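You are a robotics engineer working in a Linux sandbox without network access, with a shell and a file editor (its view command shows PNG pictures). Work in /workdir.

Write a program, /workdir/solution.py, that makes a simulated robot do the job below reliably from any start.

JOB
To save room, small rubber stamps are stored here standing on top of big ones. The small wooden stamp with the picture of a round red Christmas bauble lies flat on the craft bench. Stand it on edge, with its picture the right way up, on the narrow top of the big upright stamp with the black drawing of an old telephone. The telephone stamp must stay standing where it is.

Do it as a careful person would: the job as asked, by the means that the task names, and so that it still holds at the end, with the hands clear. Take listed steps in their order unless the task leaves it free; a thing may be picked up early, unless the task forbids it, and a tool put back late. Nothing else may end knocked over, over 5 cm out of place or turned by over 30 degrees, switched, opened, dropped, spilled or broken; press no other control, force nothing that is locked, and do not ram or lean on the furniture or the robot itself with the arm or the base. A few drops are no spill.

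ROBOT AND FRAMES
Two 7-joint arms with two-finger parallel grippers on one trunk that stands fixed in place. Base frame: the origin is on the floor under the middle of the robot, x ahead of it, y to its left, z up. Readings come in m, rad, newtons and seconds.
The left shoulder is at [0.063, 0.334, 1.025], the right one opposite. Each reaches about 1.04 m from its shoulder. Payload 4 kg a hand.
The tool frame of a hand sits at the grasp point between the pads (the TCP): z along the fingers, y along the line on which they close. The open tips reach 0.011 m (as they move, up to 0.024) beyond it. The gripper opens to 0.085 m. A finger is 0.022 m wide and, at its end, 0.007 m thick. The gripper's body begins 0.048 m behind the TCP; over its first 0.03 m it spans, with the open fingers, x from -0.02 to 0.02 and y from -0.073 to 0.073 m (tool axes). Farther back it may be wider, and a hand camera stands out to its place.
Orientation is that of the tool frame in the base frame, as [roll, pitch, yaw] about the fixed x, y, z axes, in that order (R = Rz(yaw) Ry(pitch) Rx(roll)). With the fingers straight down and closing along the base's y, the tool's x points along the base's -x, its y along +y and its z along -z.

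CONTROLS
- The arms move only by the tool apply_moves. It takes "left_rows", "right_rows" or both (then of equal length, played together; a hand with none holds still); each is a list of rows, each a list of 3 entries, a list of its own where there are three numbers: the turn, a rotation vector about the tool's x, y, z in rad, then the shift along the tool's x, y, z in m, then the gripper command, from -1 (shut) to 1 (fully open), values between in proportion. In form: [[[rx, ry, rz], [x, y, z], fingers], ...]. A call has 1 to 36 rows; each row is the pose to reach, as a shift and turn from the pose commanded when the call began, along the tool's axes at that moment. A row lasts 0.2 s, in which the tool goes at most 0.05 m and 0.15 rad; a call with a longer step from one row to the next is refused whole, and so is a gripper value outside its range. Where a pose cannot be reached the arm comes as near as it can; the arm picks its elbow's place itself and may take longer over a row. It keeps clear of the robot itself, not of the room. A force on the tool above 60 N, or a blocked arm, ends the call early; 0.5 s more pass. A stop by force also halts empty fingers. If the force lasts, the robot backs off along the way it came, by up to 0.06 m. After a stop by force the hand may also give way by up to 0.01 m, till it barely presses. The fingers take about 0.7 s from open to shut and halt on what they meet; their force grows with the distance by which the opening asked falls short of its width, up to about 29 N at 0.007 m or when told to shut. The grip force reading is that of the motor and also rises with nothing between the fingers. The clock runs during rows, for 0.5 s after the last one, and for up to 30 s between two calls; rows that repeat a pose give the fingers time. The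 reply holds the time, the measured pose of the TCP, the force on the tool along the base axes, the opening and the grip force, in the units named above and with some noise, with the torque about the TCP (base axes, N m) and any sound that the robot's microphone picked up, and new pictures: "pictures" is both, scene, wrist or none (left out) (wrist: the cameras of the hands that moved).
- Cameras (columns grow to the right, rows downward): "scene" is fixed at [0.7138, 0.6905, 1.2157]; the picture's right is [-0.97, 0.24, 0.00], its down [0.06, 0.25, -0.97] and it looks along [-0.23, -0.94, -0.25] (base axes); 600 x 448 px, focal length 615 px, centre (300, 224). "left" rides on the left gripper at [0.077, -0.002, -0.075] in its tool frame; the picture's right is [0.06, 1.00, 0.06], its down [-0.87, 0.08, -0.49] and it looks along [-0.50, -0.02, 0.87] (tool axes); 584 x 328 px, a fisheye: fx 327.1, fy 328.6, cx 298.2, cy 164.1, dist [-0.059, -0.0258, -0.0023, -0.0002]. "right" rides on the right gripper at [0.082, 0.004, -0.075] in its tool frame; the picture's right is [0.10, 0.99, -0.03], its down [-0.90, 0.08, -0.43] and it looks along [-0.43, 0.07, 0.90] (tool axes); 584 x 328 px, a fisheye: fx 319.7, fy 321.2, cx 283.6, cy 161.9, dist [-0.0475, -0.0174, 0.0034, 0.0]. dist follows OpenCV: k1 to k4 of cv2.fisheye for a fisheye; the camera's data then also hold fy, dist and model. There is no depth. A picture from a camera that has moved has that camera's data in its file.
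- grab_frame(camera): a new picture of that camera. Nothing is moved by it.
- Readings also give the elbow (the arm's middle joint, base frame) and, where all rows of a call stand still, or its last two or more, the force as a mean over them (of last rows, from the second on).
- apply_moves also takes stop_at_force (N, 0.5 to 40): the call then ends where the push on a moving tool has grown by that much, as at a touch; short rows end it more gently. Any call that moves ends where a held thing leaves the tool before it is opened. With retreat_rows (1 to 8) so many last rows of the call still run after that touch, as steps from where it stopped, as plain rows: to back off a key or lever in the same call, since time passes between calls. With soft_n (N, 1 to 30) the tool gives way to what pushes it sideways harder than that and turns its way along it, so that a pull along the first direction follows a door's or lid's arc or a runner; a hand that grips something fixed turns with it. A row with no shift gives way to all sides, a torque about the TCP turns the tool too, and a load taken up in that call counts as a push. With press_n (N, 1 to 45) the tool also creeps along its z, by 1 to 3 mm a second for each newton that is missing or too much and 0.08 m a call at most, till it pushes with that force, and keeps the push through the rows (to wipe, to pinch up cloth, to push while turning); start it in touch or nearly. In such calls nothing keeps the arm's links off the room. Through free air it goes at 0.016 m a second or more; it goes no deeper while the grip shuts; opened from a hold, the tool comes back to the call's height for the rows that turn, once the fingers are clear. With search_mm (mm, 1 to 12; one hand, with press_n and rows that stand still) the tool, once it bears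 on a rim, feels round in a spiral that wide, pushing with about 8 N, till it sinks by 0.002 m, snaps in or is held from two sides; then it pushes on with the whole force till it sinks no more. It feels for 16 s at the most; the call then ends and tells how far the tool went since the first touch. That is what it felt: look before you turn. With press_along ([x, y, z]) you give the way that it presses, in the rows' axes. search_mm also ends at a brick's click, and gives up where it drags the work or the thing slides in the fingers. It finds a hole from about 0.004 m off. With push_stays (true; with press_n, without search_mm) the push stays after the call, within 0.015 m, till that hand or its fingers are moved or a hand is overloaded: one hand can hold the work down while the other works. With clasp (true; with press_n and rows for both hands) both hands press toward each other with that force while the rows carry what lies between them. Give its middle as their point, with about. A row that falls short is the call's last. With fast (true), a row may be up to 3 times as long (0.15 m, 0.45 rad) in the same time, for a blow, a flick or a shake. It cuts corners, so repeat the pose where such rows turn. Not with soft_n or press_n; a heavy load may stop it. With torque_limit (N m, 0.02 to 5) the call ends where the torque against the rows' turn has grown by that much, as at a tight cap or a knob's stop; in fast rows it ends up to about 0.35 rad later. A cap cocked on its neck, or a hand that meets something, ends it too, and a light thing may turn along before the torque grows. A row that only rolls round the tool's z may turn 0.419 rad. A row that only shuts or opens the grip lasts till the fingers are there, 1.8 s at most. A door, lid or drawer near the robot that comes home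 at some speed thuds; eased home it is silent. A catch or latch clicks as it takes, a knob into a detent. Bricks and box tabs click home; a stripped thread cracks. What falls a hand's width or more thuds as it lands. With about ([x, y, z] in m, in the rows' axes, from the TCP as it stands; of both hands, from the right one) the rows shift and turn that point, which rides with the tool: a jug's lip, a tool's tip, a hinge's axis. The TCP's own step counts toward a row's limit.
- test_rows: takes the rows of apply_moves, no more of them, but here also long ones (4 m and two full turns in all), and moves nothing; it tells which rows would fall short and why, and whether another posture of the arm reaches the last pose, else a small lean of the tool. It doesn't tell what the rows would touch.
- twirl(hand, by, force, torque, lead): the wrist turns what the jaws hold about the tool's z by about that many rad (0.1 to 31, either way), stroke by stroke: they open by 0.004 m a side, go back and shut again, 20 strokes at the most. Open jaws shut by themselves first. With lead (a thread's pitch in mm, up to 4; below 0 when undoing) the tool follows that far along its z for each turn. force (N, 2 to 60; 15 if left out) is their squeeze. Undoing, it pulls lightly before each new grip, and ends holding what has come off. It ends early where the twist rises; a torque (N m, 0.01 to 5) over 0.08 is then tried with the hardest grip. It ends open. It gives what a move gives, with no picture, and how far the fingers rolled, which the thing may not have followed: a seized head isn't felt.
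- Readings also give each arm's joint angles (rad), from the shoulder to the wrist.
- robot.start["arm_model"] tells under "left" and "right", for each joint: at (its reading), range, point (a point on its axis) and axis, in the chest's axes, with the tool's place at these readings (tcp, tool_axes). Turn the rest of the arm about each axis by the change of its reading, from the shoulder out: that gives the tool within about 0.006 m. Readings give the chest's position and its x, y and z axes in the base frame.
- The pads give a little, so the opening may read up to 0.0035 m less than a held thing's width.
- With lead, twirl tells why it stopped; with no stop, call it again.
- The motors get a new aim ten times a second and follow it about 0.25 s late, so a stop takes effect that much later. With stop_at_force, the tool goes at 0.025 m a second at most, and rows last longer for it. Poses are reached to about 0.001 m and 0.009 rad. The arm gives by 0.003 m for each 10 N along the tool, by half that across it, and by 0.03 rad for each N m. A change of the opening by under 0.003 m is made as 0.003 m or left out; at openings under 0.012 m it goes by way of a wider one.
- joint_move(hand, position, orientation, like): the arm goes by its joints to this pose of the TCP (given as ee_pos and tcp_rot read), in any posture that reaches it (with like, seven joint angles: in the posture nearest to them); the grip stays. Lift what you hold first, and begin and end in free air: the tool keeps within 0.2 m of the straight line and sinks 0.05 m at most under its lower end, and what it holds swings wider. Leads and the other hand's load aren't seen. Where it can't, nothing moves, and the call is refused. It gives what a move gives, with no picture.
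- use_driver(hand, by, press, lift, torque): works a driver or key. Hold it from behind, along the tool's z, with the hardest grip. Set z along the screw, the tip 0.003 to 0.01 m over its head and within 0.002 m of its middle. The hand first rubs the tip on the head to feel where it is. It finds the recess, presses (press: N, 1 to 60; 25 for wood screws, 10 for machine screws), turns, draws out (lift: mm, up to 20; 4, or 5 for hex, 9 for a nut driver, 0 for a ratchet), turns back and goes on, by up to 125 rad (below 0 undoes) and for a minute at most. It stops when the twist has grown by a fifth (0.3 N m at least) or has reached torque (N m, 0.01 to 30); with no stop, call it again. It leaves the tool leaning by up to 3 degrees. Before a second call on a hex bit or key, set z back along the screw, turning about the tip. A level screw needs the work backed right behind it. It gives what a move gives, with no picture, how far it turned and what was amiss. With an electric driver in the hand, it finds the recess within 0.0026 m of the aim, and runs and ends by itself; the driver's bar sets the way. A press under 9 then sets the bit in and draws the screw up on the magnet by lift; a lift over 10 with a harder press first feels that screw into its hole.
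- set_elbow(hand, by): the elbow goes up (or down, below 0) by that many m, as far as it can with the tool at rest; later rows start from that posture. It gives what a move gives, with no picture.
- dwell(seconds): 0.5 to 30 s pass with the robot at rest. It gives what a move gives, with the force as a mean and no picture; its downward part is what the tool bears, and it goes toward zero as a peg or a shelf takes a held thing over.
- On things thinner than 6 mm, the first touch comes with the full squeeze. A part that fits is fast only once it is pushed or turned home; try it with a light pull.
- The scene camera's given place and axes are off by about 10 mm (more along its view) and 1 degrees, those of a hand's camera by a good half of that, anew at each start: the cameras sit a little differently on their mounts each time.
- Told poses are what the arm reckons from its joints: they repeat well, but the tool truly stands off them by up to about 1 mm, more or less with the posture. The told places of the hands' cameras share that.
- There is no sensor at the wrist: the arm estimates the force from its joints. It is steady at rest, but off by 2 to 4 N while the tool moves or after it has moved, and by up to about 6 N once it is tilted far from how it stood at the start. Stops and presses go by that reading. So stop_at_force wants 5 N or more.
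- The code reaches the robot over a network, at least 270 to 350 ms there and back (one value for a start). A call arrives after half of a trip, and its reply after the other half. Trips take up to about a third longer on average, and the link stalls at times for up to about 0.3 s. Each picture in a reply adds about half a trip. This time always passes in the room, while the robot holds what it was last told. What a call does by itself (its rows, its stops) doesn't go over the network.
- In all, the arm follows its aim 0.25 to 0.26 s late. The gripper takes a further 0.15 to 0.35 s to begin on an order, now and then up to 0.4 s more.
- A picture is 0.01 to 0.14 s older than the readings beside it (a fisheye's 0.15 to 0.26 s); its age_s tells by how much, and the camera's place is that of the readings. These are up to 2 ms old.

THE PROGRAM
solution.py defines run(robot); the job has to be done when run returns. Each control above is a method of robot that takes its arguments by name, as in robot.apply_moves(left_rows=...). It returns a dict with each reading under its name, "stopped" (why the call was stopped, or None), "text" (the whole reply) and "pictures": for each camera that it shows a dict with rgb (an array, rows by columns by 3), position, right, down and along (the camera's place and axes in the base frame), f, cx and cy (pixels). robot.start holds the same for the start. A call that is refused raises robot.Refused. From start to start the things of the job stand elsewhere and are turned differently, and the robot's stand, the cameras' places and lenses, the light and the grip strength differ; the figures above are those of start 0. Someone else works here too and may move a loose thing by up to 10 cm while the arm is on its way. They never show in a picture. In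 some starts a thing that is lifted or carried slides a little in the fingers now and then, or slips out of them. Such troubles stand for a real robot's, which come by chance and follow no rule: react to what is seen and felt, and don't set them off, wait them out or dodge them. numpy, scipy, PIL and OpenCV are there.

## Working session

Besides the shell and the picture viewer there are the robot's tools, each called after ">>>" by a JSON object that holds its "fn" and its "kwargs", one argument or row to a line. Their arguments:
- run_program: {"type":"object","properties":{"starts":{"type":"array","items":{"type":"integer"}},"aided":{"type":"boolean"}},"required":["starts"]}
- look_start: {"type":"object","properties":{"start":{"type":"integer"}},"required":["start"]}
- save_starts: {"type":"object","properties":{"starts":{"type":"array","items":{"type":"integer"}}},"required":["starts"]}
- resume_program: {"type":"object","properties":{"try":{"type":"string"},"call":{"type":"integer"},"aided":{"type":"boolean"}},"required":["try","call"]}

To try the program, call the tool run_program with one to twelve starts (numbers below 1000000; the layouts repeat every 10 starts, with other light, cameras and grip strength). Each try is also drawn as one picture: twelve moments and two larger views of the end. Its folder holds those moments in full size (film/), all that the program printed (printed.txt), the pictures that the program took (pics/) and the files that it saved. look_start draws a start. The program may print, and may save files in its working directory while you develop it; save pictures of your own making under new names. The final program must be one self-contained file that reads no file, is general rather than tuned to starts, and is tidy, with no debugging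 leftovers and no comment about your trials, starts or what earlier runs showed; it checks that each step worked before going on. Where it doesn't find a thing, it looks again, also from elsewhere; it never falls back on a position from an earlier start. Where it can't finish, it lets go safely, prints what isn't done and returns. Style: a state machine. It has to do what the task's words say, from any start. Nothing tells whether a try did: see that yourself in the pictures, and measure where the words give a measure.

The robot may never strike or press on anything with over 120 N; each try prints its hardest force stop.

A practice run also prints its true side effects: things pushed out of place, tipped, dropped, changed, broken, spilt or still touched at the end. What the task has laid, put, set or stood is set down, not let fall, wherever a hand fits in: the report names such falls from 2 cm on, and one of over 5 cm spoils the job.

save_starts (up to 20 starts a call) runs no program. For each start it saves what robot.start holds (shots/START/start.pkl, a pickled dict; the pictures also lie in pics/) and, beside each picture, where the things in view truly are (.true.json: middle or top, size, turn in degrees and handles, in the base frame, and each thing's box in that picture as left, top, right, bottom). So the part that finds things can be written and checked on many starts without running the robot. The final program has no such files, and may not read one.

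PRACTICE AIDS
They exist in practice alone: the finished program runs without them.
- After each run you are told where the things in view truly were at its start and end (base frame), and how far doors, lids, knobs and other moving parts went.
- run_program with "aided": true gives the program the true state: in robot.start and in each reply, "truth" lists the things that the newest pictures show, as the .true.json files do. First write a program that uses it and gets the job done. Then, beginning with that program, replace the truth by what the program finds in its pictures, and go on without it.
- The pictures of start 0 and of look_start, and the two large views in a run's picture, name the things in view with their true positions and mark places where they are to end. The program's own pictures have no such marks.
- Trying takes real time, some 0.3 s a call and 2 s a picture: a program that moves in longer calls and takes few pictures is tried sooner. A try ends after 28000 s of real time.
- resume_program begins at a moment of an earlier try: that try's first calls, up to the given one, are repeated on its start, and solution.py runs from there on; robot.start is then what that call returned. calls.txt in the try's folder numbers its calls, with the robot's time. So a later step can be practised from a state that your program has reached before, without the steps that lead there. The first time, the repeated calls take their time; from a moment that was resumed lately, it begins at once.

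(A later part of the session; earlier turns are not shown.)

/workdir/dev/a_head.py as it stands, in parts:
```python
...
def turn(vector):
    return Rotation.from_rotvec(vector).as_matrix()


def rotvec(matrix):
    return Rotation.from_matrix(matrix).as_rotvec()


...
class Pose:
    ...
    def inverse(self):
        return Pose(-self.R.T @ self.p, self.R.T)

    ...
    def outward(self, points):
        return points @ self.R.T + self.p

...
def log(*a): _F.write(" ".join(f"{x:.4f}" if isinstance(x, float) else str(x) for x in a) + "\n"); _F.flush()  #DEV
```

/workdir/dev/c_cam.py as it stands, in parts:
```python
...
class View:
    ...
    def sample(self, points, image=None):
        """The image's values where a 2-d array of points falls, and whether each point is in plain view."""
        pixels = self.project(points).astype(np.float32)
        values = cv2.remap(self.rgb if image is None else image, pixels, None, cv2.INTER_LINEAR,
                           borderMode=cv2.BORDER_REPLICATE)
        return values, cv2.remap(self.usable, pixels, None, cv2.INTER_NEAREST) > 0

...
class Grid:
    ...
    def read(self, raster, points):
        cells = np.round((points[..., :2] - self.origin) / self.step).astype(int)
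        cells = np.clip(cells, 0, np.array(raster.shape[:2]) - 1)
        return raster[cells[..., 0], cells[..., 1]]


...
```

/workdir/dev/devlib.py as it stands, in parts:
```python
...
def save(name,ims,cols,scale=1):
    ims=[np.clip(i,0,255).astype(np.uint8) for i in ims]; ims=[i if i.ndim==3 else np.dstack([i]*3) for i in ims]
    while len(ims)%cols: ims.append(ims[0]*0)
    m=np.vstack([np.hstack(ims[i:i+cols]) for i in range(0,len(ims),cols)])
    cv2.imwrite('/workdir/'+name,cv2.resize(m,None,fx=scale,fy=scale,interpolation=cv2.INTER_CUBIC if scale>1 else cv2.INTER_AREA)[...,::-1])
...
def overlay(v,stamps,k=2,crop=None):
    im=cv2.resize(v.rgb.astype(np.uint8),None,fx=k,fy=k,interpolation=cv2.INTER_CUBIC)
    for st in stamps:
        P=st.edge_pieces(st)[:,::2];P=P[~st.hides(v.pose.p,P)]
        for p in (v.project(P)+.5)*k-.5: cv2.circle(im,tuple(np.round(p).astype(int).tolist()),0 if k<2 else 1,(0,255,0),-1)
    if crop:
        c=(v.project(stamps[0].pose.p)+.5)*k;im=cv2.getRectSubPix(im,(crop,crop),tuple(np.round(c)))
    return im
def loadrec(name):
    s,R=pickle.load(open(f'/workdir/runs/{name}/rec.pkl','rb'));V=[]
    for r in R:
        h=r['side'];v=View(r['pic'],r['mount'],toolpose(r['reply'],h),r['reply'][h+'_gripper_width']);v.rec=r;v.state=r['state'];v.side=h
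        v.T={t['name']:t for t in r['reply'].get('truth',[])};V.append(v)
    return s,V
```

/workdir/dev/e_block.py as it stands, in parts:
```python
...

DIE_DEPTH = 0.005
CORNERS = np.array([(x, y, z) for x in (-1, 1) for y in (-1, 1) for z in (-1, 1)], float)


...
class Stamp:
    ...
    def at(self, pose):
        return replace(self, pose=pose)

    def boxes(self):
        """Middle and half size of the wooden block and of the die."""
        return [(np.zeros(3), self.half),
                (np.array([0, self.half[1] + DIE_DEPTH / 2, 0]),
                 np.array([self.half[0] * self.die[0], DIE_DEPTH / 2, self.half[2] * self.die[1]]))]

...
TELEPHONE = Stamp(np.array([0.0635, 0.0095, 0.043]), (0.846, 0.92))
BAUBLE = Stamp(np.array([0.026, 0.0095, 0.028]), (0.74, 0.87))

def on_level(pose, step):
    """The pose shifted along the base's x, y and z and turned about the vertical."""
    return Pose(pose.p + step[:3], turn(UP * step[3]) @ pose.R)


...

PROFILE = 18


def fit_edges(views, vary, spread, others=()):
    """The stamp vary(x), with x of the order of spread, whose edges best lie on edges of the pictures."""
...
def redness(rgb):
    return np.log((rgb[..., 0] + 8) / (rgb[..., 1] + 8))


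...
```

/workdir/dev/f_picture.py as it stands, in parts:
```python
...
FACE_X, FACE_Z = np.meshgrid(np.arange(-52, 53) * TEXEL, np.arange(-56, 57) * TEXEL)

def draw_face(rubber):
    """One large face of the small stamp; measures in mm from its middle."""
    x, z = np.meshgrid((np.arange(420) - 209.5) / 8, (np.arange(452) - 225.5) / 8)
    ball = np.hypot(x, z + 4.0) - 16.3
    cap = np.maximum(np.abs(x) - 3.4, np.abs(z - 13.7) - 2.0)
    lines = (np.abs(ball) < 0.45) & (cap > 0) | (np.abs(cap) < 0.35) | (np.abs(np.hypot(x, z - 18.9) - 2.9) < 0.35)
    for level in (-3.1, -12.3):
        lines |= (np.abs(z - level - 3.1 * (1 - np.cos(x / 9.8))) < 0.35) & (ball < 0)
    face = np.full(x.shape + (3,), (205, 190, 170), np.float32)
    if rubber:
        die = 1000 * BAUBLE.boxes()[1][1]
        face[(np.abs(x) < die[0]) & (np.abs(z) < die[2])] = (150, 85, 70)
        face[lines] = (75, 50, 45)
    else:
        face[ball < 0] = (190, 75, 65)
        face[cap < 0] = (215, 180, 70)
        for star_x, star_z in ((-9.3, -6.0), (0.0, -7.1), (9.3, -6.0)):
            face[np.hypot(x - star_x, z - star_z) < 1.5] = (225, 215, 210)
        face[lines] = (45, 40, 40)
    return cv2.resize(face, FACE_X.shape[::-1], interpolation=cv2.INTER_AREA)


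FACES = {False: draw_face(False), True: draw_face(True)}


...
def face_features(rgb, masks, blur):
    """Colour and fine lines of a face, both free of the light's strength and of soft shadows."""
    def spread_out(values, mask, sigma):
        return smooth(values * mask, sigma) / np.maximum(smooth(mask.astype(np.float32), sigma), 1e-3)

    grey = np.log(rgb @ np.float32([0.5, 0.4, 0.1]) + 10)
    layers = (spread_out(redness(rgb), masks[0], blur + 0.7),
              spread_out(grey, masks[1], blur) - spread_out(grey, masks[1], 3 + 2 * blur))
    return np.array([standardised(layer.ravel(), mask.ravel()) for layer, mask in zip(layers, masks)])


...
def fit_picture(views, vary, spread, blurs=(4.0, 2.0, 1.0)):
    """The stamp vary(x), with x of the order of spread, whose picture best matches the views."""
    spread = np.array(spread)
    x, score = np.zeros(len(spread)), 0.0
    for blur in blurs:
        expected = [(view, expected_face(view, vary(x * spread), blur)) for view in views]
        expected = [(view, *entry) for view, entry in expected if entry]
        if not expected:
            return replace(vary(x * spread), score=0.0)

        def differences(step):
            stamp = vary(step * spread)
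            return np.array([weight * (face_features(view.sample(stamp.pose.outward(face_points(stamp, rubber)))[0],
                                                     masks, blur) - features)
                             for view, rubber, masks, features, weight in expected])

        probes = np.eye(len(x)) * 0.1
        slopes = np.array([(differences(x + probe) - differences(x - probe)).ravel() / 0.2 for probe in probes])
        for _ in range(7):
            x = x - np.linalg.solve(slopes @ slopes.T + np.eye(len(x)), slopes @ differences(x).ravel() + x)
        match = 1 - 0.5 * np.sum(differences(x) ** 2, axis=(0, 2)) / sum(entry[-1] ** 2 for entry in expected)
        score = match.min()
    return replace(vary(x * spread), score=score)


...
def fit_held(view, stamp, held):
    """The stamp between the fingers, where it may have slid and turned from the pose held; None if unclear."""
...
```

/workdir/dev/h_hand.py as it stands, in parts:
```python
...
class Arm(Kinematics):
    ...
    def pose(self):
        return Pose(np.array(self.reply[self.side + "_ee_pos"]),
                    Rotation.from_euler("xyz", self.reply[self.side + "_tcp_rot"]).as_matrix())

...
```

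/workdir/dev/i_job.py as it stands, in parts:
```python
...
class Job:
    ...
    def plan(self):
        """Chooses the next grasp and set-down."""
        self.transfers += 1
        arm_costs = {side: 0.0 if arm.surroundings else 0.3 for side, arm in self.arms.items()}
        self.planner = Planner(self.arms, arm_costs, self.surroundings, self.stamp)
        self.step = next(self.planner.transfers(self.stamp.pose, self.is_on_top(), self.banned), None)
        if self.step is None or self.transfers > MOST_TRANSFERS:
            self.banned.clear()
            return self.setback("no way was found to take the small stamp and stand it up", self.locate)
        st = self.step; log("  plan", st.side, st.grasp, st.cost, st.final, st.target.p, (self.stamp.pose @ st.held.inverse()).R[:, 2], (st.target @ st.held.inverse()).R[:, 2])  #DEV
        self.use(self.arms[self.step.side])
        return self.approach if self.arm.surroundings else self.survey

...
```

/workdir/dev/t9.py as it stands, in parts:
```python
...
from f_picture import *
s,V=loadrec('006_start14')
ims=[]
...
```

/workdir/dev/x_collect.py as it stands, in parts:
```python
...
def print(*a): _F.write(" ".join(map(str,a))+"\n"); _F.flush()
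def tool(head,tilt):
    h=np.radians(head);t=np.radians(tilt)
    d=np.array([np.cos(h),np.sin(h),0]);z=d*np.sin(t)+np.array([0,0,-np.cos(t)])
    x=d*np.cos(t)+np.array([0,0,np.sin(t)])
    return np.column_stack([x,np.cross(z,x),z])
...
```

View /workdir/m1.png

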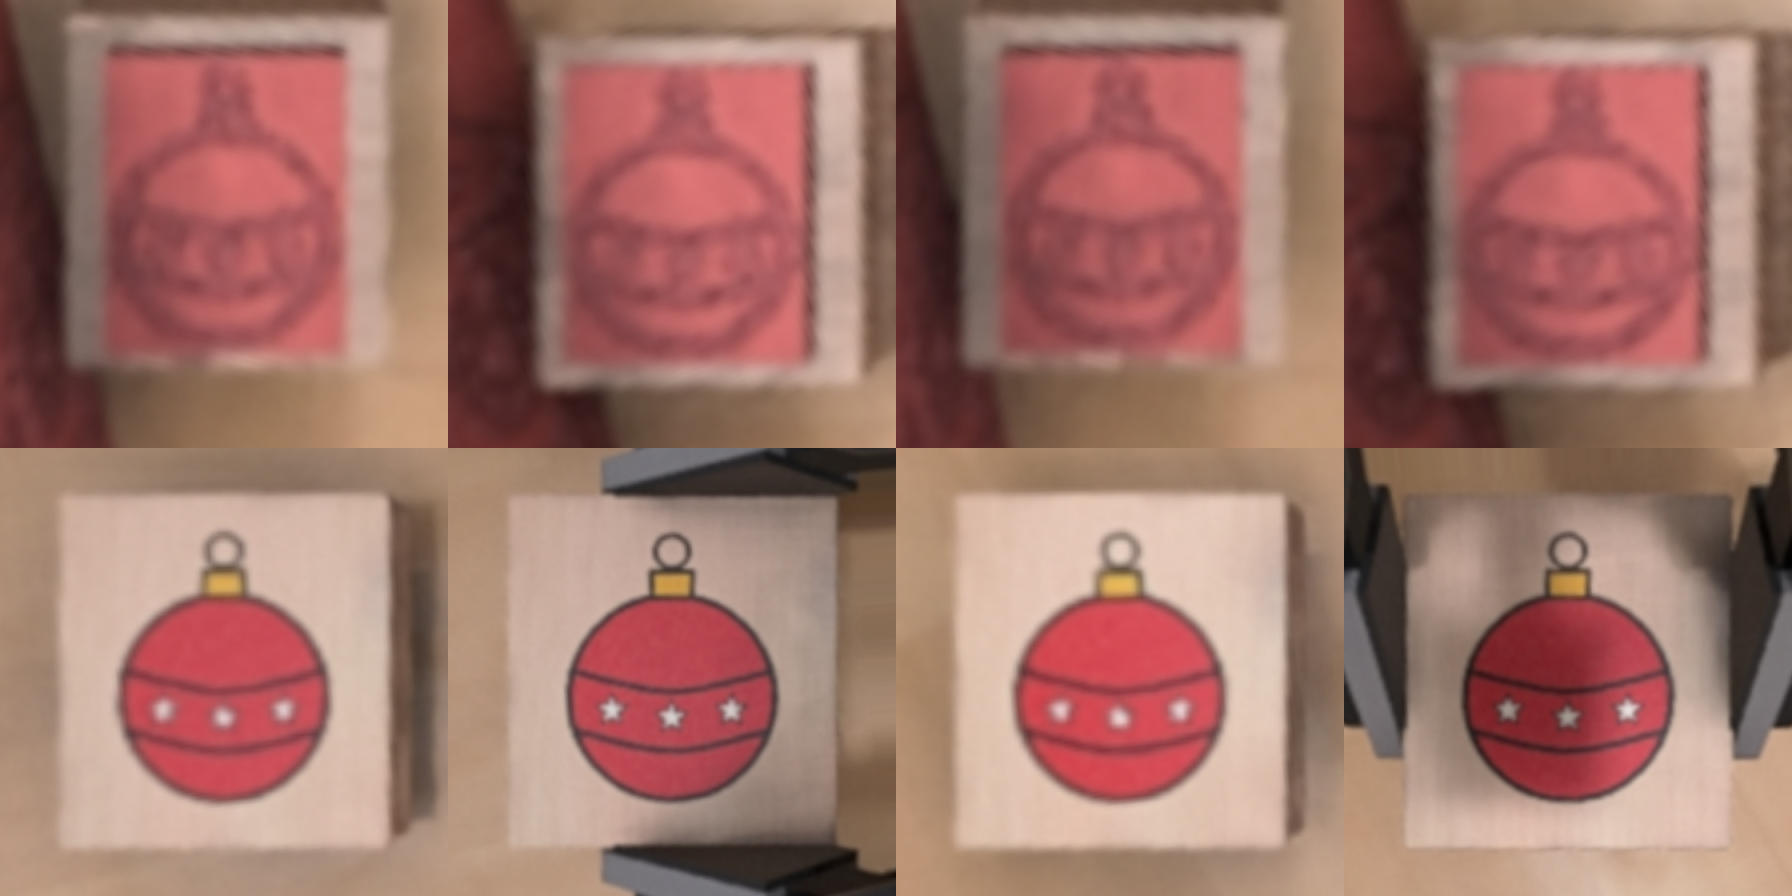

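```bash
cd /workdir/dev && cat > t10.py <<'EOF'
from devlib import *
from f_picture import *
import os
X,Z=np.meshgrid((np.arange(300)-149.5)/5000,(np.arange(300)-149.5)/5000)
acc={False:[],True:[]}
for d in sorted(glob.glob('../runs/006_*')):
    s,V=loadrec(os.path.basename(d))
    print(d,'min elbow',min(v.rec['reply'][v.side+'_elbow'][2] for v in V))
    for i,v in enumerate(V):
        if v.state in('approach','check') and 'fits' in v.rec:
            f=v.rec['fits'][-1];P=Pose(f[1],f[2])
            im,seen=v.sample(P.outward(np.dstack([X,0*X-f[3][1],Z])))
            if seen[40:-40,40:-40].all(): acc[False].append(im)
s,V=loadrec('006_start14')
f=V[21].rec['fits'][-1]
st=replace(BAUBLE,half=f[3],pose=Pose(np.array([f[1][0],f[1][1],0.8612+0.0095]),f[2]))
for v in V[19:45]:
    g=fit_picture([v],lambda x:st.at(on_level(st.pose,np.array([x[0],x[1],0,x[2]]))),[.003,.003,.05])
    if g.score>.6: acc[True].append(v.sample(g.pose.outward(np.dstack([X,0*X+.0145,Z])))[0])
M={k:np.mean(a,axis=0) for k,a in acc.items()};print({k:len(a) for k,a in acc.items()})
x,z=X*1000,Z*1000
def soft(d): return np.clip(0.5-d/0.2,0,1)[...,None]
def draw(p,rubber):
    cz,r,lw,cw,ch,capz,rz,rr,lw2,l1,l2,amp,per,sx,sz,sz0,sr,blur,dx,dz=p[:20];C=p[20:].reshape(-1,3)
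    ball=np.hypot(x,z-cz)-r;cap=np.maximum(abs(x)-cw,abs(z-capz)-ch)
    L=np.minimum(np.maximum(abs(ball)-lw,-cap),np.minimum(abs(cap),abs(np.hypot(x,z-rz)-rr))-lw2)
    for l in(l1,l2): L=np.minimum(L,np.maximum(abs(z-l-amp*(1-np.cos(x/per)))-lw2,ball))
    S=np.minimum(np.hypot(abs(x)-sx,z-sz),np.hypot(x,z-sz0))-sr
    f=np.zeros(x.shape+(3,))+C[0]
    for d,c in ([(np.maximum(abs(x)-dx,abs(z)-dz),C[1]),(np.minimum(L,S),C[4])] if rubber else [(ball,C[1]),(cap,C[2]),(S,C[3]),(L,np.array([40,35,40]))]):
        a=soft(d);f=f*(1-a)+a*c
    return cv2.GaussianBlur(f,(0,0),blur*5)
ims=[]
for rubber in(False,True):
    p0=np.array([-4,16,.45,3.4,2,13.5,18.6,2.8,.35,-3.1,-12.1,3.1,9.8,9.2,-6,-7,1.5,.4,18.7,23.5, 205,190,170,190,75,65,215,180,70,225,215,210,120,60,70.])
    if rubber: p0[[2,8]]=.8
    m=(abs(x)<(21 if rubber else 23))&(abs(z)<25)
    T=(M[rubber]+M[rubber][:,::-1])/2
    r=least_squares(lambda p:np.append((draw(p,rubber)-T)[m].ravel(),(p-p0)*np.r_[[30]*20,[.3]*15]),p0,diff_step=.01,max_nfev=15)
    print(dict(zip('cz,r,lw,cw,ch,capz,rz,rr,lw2,l1,l2,amp,per,sx,sz,sz0,sr,blur,dx,dz'.split(','),r.x.round(2).tolist())),r.x[20:].round())
    ims+=[M[rubber][::-1],draw(r.x,rubber)[::-1],128+2*(T-draw(r.x,rubber))[::-1]]
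save('m1.png',ims,3,1.5)
g=np.log(M[False][:,100:200,2].mean(1));d=np.abs(np.gradient(g));print('z edges',z[d[:30].argmax(),0],z[275+d[275:].argmax(),0])
g=np.log(M[False][100:200,:,2].mean(0));d=np.abs(np.gradient(g));print('x edges',x[0,d[:40].argmax()],x[0,260+d[260:].argmax()])
EOF
python3 t10.py
```

```text
../runs/006_start10 min elbow 1.1262
../runs/006_start11 min elbow 1.2189
../runs/006_start12 min elbow 1.146
../runs/006_start14 min elbow 1.0999
../runs/006_start15 min elbow 1.1383
../runs/006_start16 min elbow 1.265
../runs/006_start17 min elbow 1.159
../runs/006_start19 min elbow 1.1371
../runs/006_start8 min elbow 1.163
{False: 39, True: 26}
{'cz': -4.01, 'r': 16.06, 'lw': 0.4, 'cw': 3.17, 'ch': 2.05, 'capz': 13.65, 'rz': 18.8, 'rr': 2.6, 'lw2': 0.33, 'l1': -2.98, 'l2': -12.27, 'amp': 2.69, 'per': 8.73, 'sx': 9.36, 'sz': -5.96, 'sz0': -7.07, 'sr': 1.33, 'blur': 0.54, 'dx': 18.7, 'dz': 23.5} [193. 171. 149. 173.  71.  63. 201. 163.  78. 186. 197. 189. 120.  60.  70.]
{'cz': -4.06, 'r': 16.46, 'lw': 2.01, 'cw': -2.03, 'ch': 1.93, 'capz': 14.34, 'rz': 18.37, 'rr': 1.43, 'lw2': 1.98, 'l1': -3.28, 'l2': -12.3, 'amp': 2.82, 'per': 9.14, 'sx': 9.88, 'sz': -6.75, 'sz0': -6.53, 'sr': 2.47, 'blur': 1.53, 'dx': 18.2, 'dz': 23.5} [144. 113. 105. 194. 100. 101. 215. 180.  70. 225. 215. 210. 139.  73.  77.]
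z edges -27.7 28.1
x edges -25.9 25.9
```

View /workdir/m1.png

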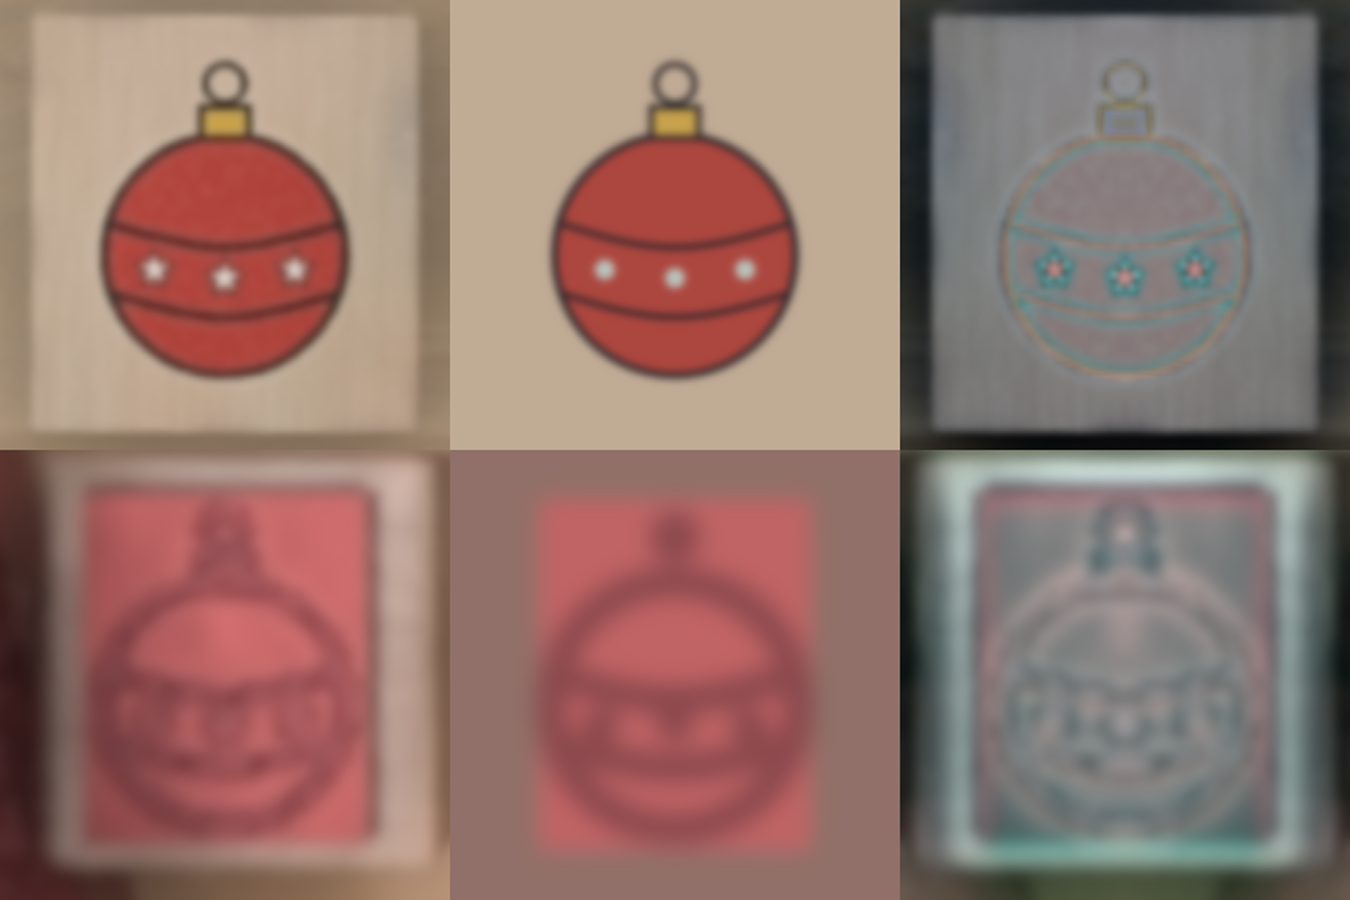

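```bash
cd /workdir/dev && python3 - <<'EOF'
import re
s=open('f_picture.py').read()
a=s.index('def draw_face');b=s.index('FACES = {')
s=s[:a]+'''def draw_face(rubber):
    """One large face of the small stamp; its shapes are signed distances in mm."""
    x, z = np.meshgrid(np.abs(np.arange(840) - 419.5) / 16, (np.arange(904) - 451.5) / 16)
    ball = np.hypot(x, z + 4.2) - 16.05
    cap = np.maximum(x - 3.2, np.abs(z - 13.45) - 2.05)
    ring = np.hypot(x, z - 18.6) - 2.6
    stars = np.minimum(np.hypot(x - 9.35, z + 6.15), np.hypot(x, z + 7.25)) - 1.75
    band = np.abs(z + 5.13 + 2.7 * np.cos(x / 8.75)) - 4.63
    lines = np.min([np.maximum(np.abs(ball) - 0.1, -cap), np.maximum(np.abs(band), ball),
                    np.abs(cap), np.abs(ring), np.abs(stars) + 0.1], axis=0)
    face = np.full(x.shape + (3,), (200, 178, 158), np.float32)
    if rubber:
        die = 1000 * BAUBLE.boxes()[1][1]
        face[(x < die[0]) & (np.abs(z) < die[2])] = (190, 100, 90)
        face[lines < 1.7] = (140, 75, 70)
    else:
        face[ball < 0] = (180, 70, 62)
        face[cap < 0] = (205, 165, 75)
        face[stars < 0] = (225, 215, 210)
        face[lines < 0.34] = (42, 38, 40)
    return cv2.resize(face, FACE_X.shape[::-1], interpolation=cv2.INTER_AREA)


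'''+s[b:]
open('f_picture.py','w').write(s)
s=open('e_block.py').read()
s=s.replace('(0.74, 0.87)','(0.73, 0.85)').replace('PROFILE = 18\n\n\n','').replace('DIE_DEPTH = 0.005\n','DIE_DEPTH = 0.005\nPROFILE = 18                # pixels searched to either side of an expected edge\n')
open('e_block.py','w').write(s)
EOF
cat > t11.py <<'EOF'
from devlib import *
from f_picture import *
import os
E=[];ims=[]
for d in sorted(glob.glob('../runs/'+sys.argv[1])):
    s,V=loadrec(os.path.basename(d))
    for i,v in enumerate(V):
        if v.state in('lift','lower','aim') and 'fits' in v.rec and 'bauble stamp' in v.T:
            f=v.rec['fits'][0];P=Pose(f[1],f[2]);t=v.T['bauble stamp']
            g=fit_held(v,BAUBLE,v.tool.inverse()@P)
            tl=lambda R:np.degrees(np.arccos(R[2,2]))
            e=(g.pose.outward(np.array([0,.0025,0]))-t['centre'])*1000
            E.append([*e,tl(g.pose.R)-t['tilt'],tl(P.R)-t['tilt'],g.score])
            if abs(E[-1][3])>1.4: print(d,i,v.state,np.round(E[-1],2),t['tilt']);ims.append(overlay(v,[g],1))
E=np.array(E);print(len(E),E.mean(0),E.std(0))
if ims: save('m1.png',ims[:9],3)
EOF
python3 t11.py '006_*'
```

```text
../runs/006_start10 28 lift [-0.63 -0.86 -2.11  6.22  5.1   0.91] 90
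../runs/006_start11 12 lower [-0.91  0.57 -1.66 -1.61 -0.25  0.95] 90
../runs/006_start12 25 lift [-1.05 -1.09 -0.88  2.49  2.27  0.92] 90
../runs/006_start16 16 lower [0.29 1.11 0.81 1.46 3.3  0.97] 2
../runs/006_start17 38 lift [-0.69 -0.14 -0.22  3.56  2.42  0.95] 90
71 [-0.0916 -0.1152 -0.2632  0.1706  0.3477  0.9626] [0.8052 0.9626 0.7838 1.0611 1.3334 0.016 ]
```

View /workdir/m1.png

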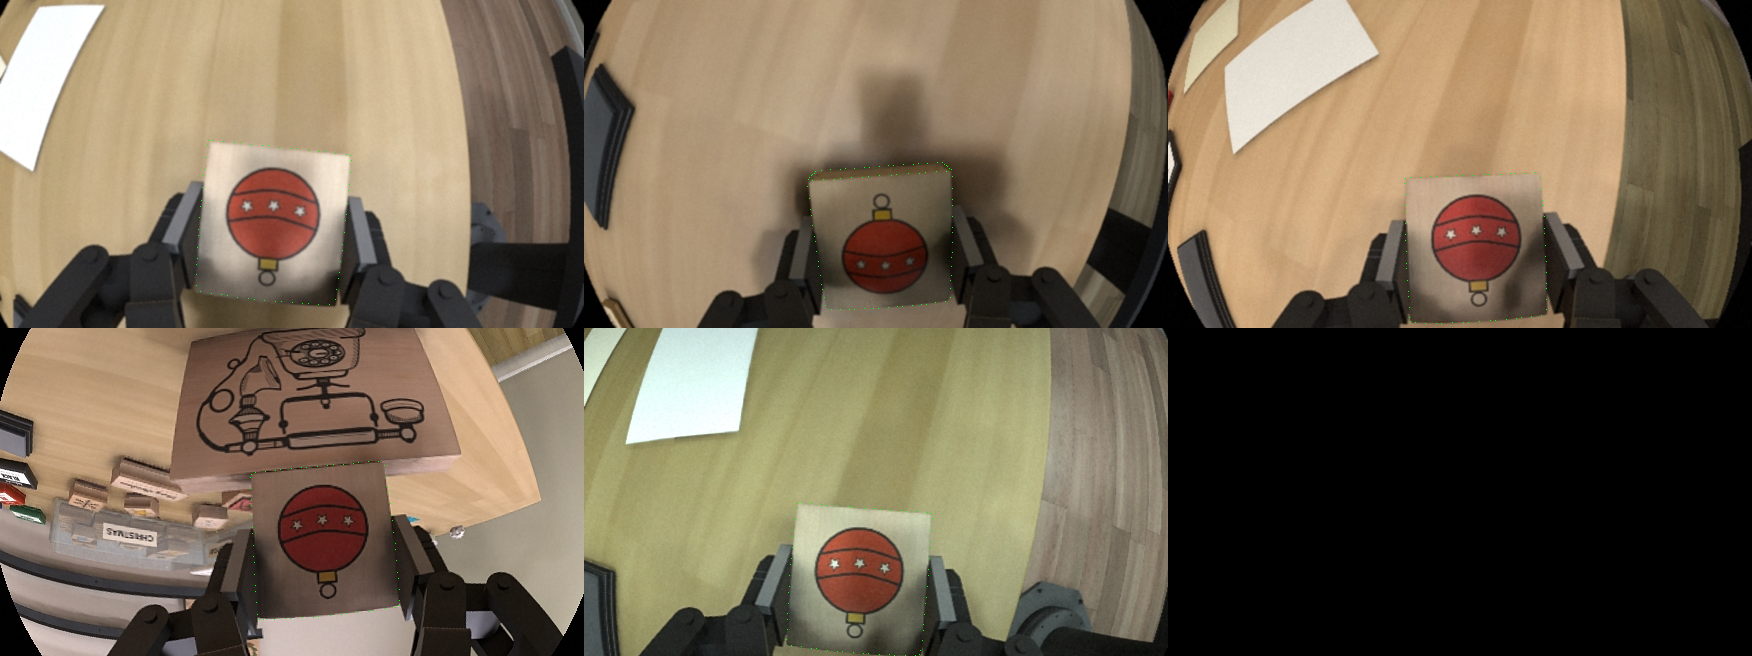

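```bash
cd /workdir/dev && cp f_picture.py /tmp/f0.py && for v in "0.5,0.4,0.1|1" "1,0,0|1" "1,0,0|0.3" "0.5,0.4,0.1|0.3"; do W=${v%|*}; K=${v#*|}; python3 - <<EOF
s=open('/tmp/f0.py').read()
s=s.replace('[0.5, 0.4, 0.1]','[$W]')
s=s.replace("slopes = np.array([(differences(x + probe) - differences(x - probe)).ravel() / 0.2 for probe in probes])","trust = np.array([[1 if blur > 1.5 else $K], [1]]); slopes = np.array([(trust * (differences(x + probe) - differences(x - probe))).ravel() / 0.2 for probe in probes])").replace("slopes @ differences(x).ravel()","slopes @ (trust * differences(x)).ravel()")
open('f_picture.py','w').write(s)
EOF
echo "== $v"; python3 t11.py '006_*'; done; cp /tmp/f0.py f_picture.py
```

```text
== 0.5,0.4,0.1|1
../runs/006_start10 28 lift [-0.63 -0.86 -2.11  6.22  5.1   0.91] 90
../runs/006_start11 12 lower [-0.91  0.57 -1.66 -1.61 -0.25  0.95] 90
../runs/006_start12 25 lift [-1.05 -1.09 -0.88  2.49  2.27  0.92] 90
../runs/006_start16 16 lower [0.29 1.11 0.81 1.46 3.3  0.97] 2
../runs/006_start17 38 lift [-0.69 -0.14 -0.22  3.56  2.42  0.95] 90
71 [-0.0916 -0.1152 -0.2632  0.1706  0.3477  0.9626] [0.8052 0.9626 0.7838 1.0611 1.3334 0.016 ]
== 1,0,0|1
../runs/006_start10 28 lift [-0.56 -0.83 -2.18  5.99  5.1   0.9 ] 90
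../runs/006_start12 25 lift [-1.08 -0.92 -0.86  1.56  2.27  0.91] 90
../runs/006_start17 38 lift [-0.64 -0.22 -0.34  4.02  2.42  0.94] 90
71 [-0.0591 -0.1358 -0.2957  0.2163  0.3477  0.9585] [0.8048 0.9706 0.7918 1.0101 1.3334 0.0165]
== 1,0,0|0.3
../runs/006_start10 28 lift [-0.56 -0.87 -2.16  6.21  5.1   0.9 ] 90
../runs/006_start12 25 lift [-1.08 -0.91 -0.85  1.52  2.27  0.91] 90
../runs/006_start17 38 lift [-0.63 -0.23 -0.32  4.07  2.42  0.94] 90
71 [-0.0613 -0.131  -0.2829  0.2206  0.3477  0.9585] [0.8061 0.9675 0.7947 1.0234 1.3334 0.0165]
== 0.5,0.4,0.1|0.3
../runs/006_start10 28 lift [-0.63 -0.9  -2.09  6.46  5.1   0.9 ] 90
../runs/006_start11 12 lower [-0.93  0.61 -1.69 -1.49 -0.25  0.95] 90
../runs/006_start12 25 lift [-1.05 -1.08 -0.87  2.49  2.27  0.92] 90
../runs/006_start16 16 lower [0.27 1.09 0.82 1.41 3.3  0.97] 2
../runs/006_start17 38 lift [-0.69 -0.15 -0.19  3.64  2.42  0.95] 90
71 [-0.0934 -0.1109 -0.2507  0.1765  0.3477  0.9626] [0.8059 0.9601 0.7879 1.0824 1.3334 0.016 ]
```

```bash
cd /workdir/dev && cat > t12.py <<'EOF'
from devlib import *
from f_picture import *
ims=[]
for d,idx in (('006_start10',(27,28,29,31)),('006_start17',(37,38,43,45))):
    s,V=loadrec(d)
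    for i in idx:
        v=V[i];f=v.rec['fits'][0];P=Pose(f[1],f[2]);t=v.T['bauble stamp']
        g=fit_held(v,BAUBLE,v.tool.inverse()@P)
        h=v.tool.inverse()@g.pose
        e=fit_edges([v],lambda x:BAUBLE.at(v.tool@Pose(h.p+x[:3],turn(x[3:])@h.R)),[0.001, 0.0005, 0.001, 0.01, 0.08, 0.01])
        print(d,i,t,np.degrees(np.arccos(g.pose.R[2,2])),np.degrees(np.arccos(e.pose.R[2,2])),e.score,np.degrees(rotvec(h.R)))
        X,Z=np.meshgrid((np.arange(300)-149.5)/5000,(np.arange(300)-149.5)/5000)
        ims.append(v.sample(g.pose.outward(np.dstack([X,0*X-.0095,Z])))[0][::-1])
save('m1.png',ims,4,1.3)
EOF
python3 t12.py
```

```text
006_start10 27 {'name': 'bauble stamp', 'centre': [0.689, -0.119, 0.875], 'size': [0.052, 0.024, 0.056], 'yaw': 0.0, 'tilt': 90, 'foot_top_z': [0.863, 0.887]} 89.17019474413948 92.2331429235947 0.47401149318419095 [ 98.2573 -97.948  -44.9807]
006_start10 28 {'name': 'bauble stamp', 'centre': [0.688, -0.119, 0.914], 'size': [0.052, 0.024, 0.056], 'yaw': 0.0, 'tilt': 90, 'foot_top_z': [0.902, 0.926]} 96.21809298595679 93.4964763152214 0.2578618314654862 [ 94.3095 -92.5114 -50.2192]
006_start10 29 {'name': 'bauble stamp', 'centre': [0.721, 0.128, 1.0], 'size': [0.052, 0.024, 0.056], 'yaw': -149.0, 'tilt': 3, 'foot_top_z': [0.971, 1.029]} 3.4175882758690292 2.2786045889797166 0.18394585096277857 [ 97.0486 -95.7868 -47.4467]
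006_start10 31 {'name': 'bauble stamp', 'centre': [0.72, 0.129, 0.977], 'size': [0.052, 0.024, 0.056], 'yaw': -148.0, 'tilt': 1, 'foot_top_z': [0.949, 1.005]} 0.7628701510061956 0.8070952576672408 0.20874902464272932 [ 96.4526 -95.9009 -47.6522]
006_start17 37 {'name': 'bauble stamp', 'centre': [0.72, -0.061, 0.882], 'size': [0.052, 0.024, 0.056], 'yaw': 17.0, 'tilt': 90, 'foot_top_z': [0.87, 0.894]} 89.32661091128773 90.98222992111144 0.4959587452600477 [ 97.8194 -98.2311 -44.8362]
006_start17 38 {'name': 'bauble stamp', 'centre': [0.72, -0.061, 0.921], 'size': [0.052, 0.024, 0.056], 'yaw': 17.0, 'tilt': 90, 'foot_top_z': [0.909, 0.933]} 93.56387841474955 90.72596943838214 0.3001920792775577 [ 95.1806 -94.7117 -48.2891]
006_start17 43 {'name': 'bauble stamp', 'centre': [0.718, -0.017, 0.921], 'size': [0.052, 0.024, 0.056], 'yaw': 12.0, 'tilt': 90, 'foot_top_z': [0.909, 0.933]} 89.81606417791458 89.73551133542817 0.38380014010501246 [ 91.0933 -90.4647 -52.6593]
006_start17 45 {'name': 'bauble stamp', 'centre': [0.789, 0.161, 0.987], 'size': [0.052, 0.024, 0.056], 'yaw': -101.0, 'tilt': 1, 'foot_top_z': [0.958, 1.015]} 0.7965841670320751 2.7155849176663085 0.377352303054833 [ 89.4013 -89.0209 -53.785 ]
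```

View /workdir/m1.png

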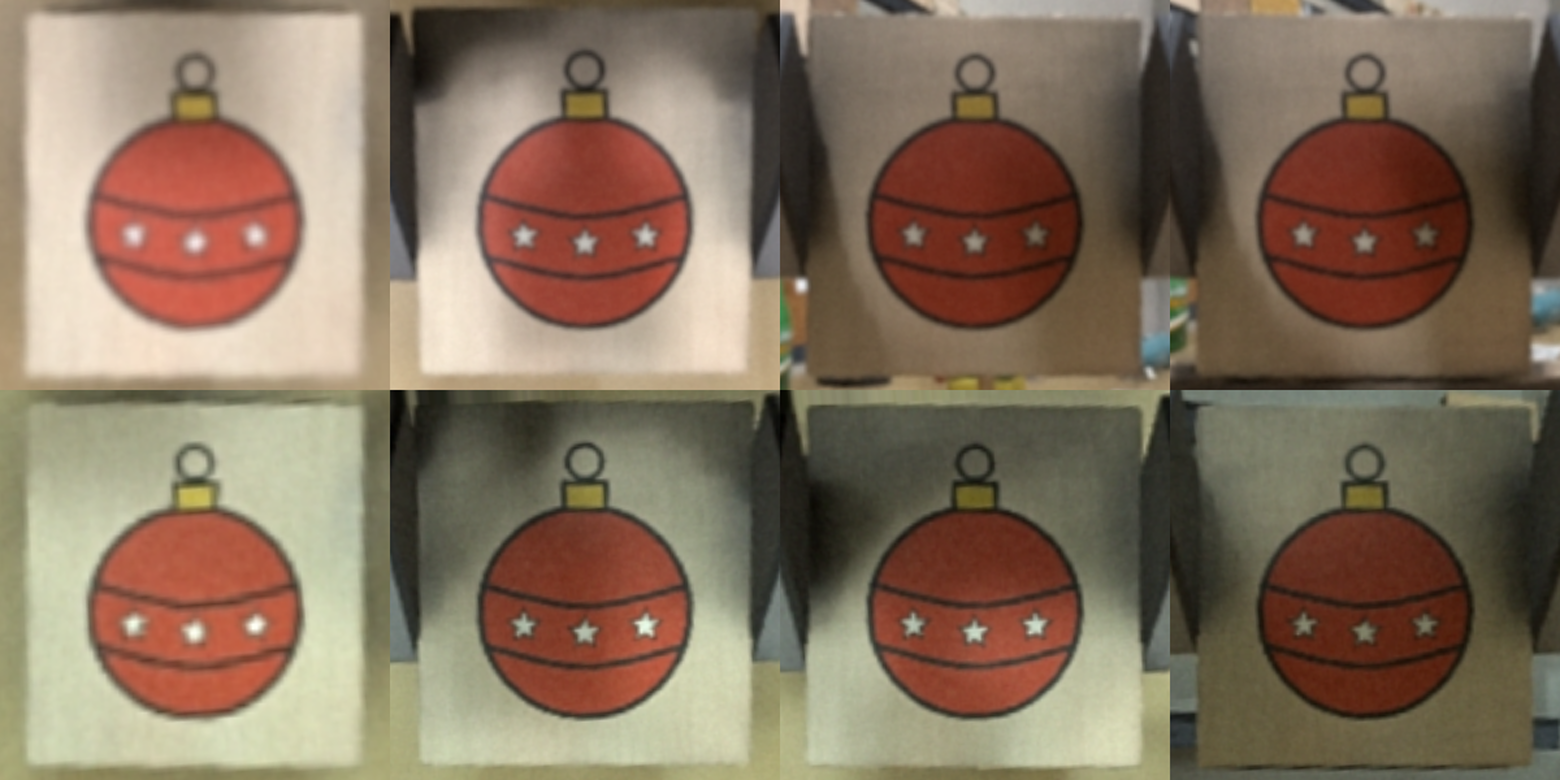

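```bash
cd /workdir/dev && i=0; for v in "1,0,0|3 + 2 * blur|0.3" "1,0,0|2.5 * blur|1000" "1,0,0|2.5 * blur|0.3" "0.7,0.25,0.05|2.5 * blur|0.3" "0.7,0.25,0.05|2 * blur|1"; do IFS='|' read W S K <<< "$v"; i=$((i+1)); mkdir -p /workdir/x$i; cp *.py /workdir/x$i; python3 - <<EOF
s=open('/tmp/f0.py').read()
s=s.replace('[0.5, 0.4, 0.1]','[$W]')
s=s.replace('''    layers = (spread_out(redness(rgb), masks[0], blur + 0.7),
              spread_out(grey, masks[1], blur) - spread_out(grey, masks[1], 3 + 2 * blur))
''','''    lines = spread_out(grey, masks[1], blur) - spread_out(grey, masks[1], $S)
    contrast = spread_out(lines ** 2, masks[1], 6 + 2 * blur)
    layers = spread_out(redness(rgb), masks[0], blur + 0.7), lines / np.sqrt(contrast + $K * contrast.mean() + 1e-9)
''')
open('/workdir/x$i/f_picture.py','w').write(s)
EOF
(cd /workdir/x$i; echo "== $v"; python3 t11.py '006_*') > /tmp/o$i & done; wait; cat /tmp/o[1-5]; rm -rf /workdir/x?; nproc
```

```text
== 1,0,0|3 + 2 * blur|0.3
../runs/006_start10 28 lift [-0.69 -0.19 -2.    2.7   5.1   0.89] 90
../runs/006_start11 15 lift [-0.37  1.26 -2.61  1.81  1.63  0.95] 90
../runs/006_start11 18 lower [-0.19  3.26 -1.43 -1.59 -1.91  0.95] 2
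../runs/006_start12 25 lift [-1.05 -1.19 -1.1   2.87  2.27  0.87] 90
../runs/006_start16 16 lower [0.56 1.39 0.66 1.8  3.3  0.95] 2
../runs/006_start17 21 lower [ 0.19 -0.01 -0.41  1.41  1.3   0.95] 89
../runs/006_start17 38 lift [-0.7  -0.06 -0.38  3.14  2.42  0.91] 90
../runs/006_start19 32 lift [ 0.64 -1.03 -1.02  2.7   2.8   0.93] 90
71 [-0.0354 -0.1219 -0.3807  0.2092  0.3477  0.9436] [0.8083 1.0246 0.8273 0.9172 1.3334 0.0197]
== 1,0,0|2.5 * blur|1000
../runs/006_start10 28 lift [-0.68 -0.5  -1.94  4.3   5.1   0.94] 90
../runs/006_start17 38 lift [-0.71 -0.11 -0.17  3.39  2.42  0.97] 90
71 [-0.1089 -0.1171 -0.2144  0.1735  0.3477  0.9721] [0.7968 0.9215 0.7684 0.7411 1.3334 0.0073]
== 1,0,0|2.5 * blur|0.3
../runs/006_start10 28 lift [-0.7  -0.18 -1.88  2.63  5.1   0.92] 90
../runs/006_start12 25 lift [-1.12 -1.   -0.8   1.91  2.27  0.93] 90
../runs/006_start17 38 lift [-0.78  0.02 -0.18  2.65  2.42  0.95] 90
../runs/006_start19 32 lift [ 0.58 -0.75 -0.6   1.6   2.8   0.95] 90
71 [-0.0909 -0.1121 -0.2798  0.175   0.3477  0.9625] [0.8054 0.9615 0.7868 0.6735 1.3334 0.0107]
== 0.7,0.25,0.05|2.5 * blur|0.3
../runs/006_start10 28 lift [-0.66 -0.26 -1.88  3.08  5.1   0.92] 90
../runs/006_start12 25 lift [-1.12 -1.   -0.75  1.96  2.27  0.93] 90
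../runs/006_start16 16 lower [0.39 1.19 0.76 1.55 3.3  0.97] 2
../runs/006_start17 38 lift [-0.74 -0.07 -0.12  3.15  2.42  0.95] 90
../runs/006_start19 32 lift [ 0.57 -0.72 -0.52  1.56  2.8   0.95] 90
71 [-0.1025 -0.1109 -0.2669  0.1822  0.3477  0.964 ] [0.8016 0.9577 0.7787 0.7363 1.3334 0.0107]
== 0.7,0.25,0.05|2 * blur|1
../runs/006_start10 28 lift [-0.67  0.03 -1.71  1.6   5.1   0.94] 90
../runs/006_start17 38 lift [-0.82  0.2  -0.02  1.73  2.42  0.97] 90
71 [-0.1214 -0.0974 -0.2162  0.1203  0.3477  0.9705] [0.7965 0.9321 0.7615 0.4718 1.3334 0.0067]
2
```

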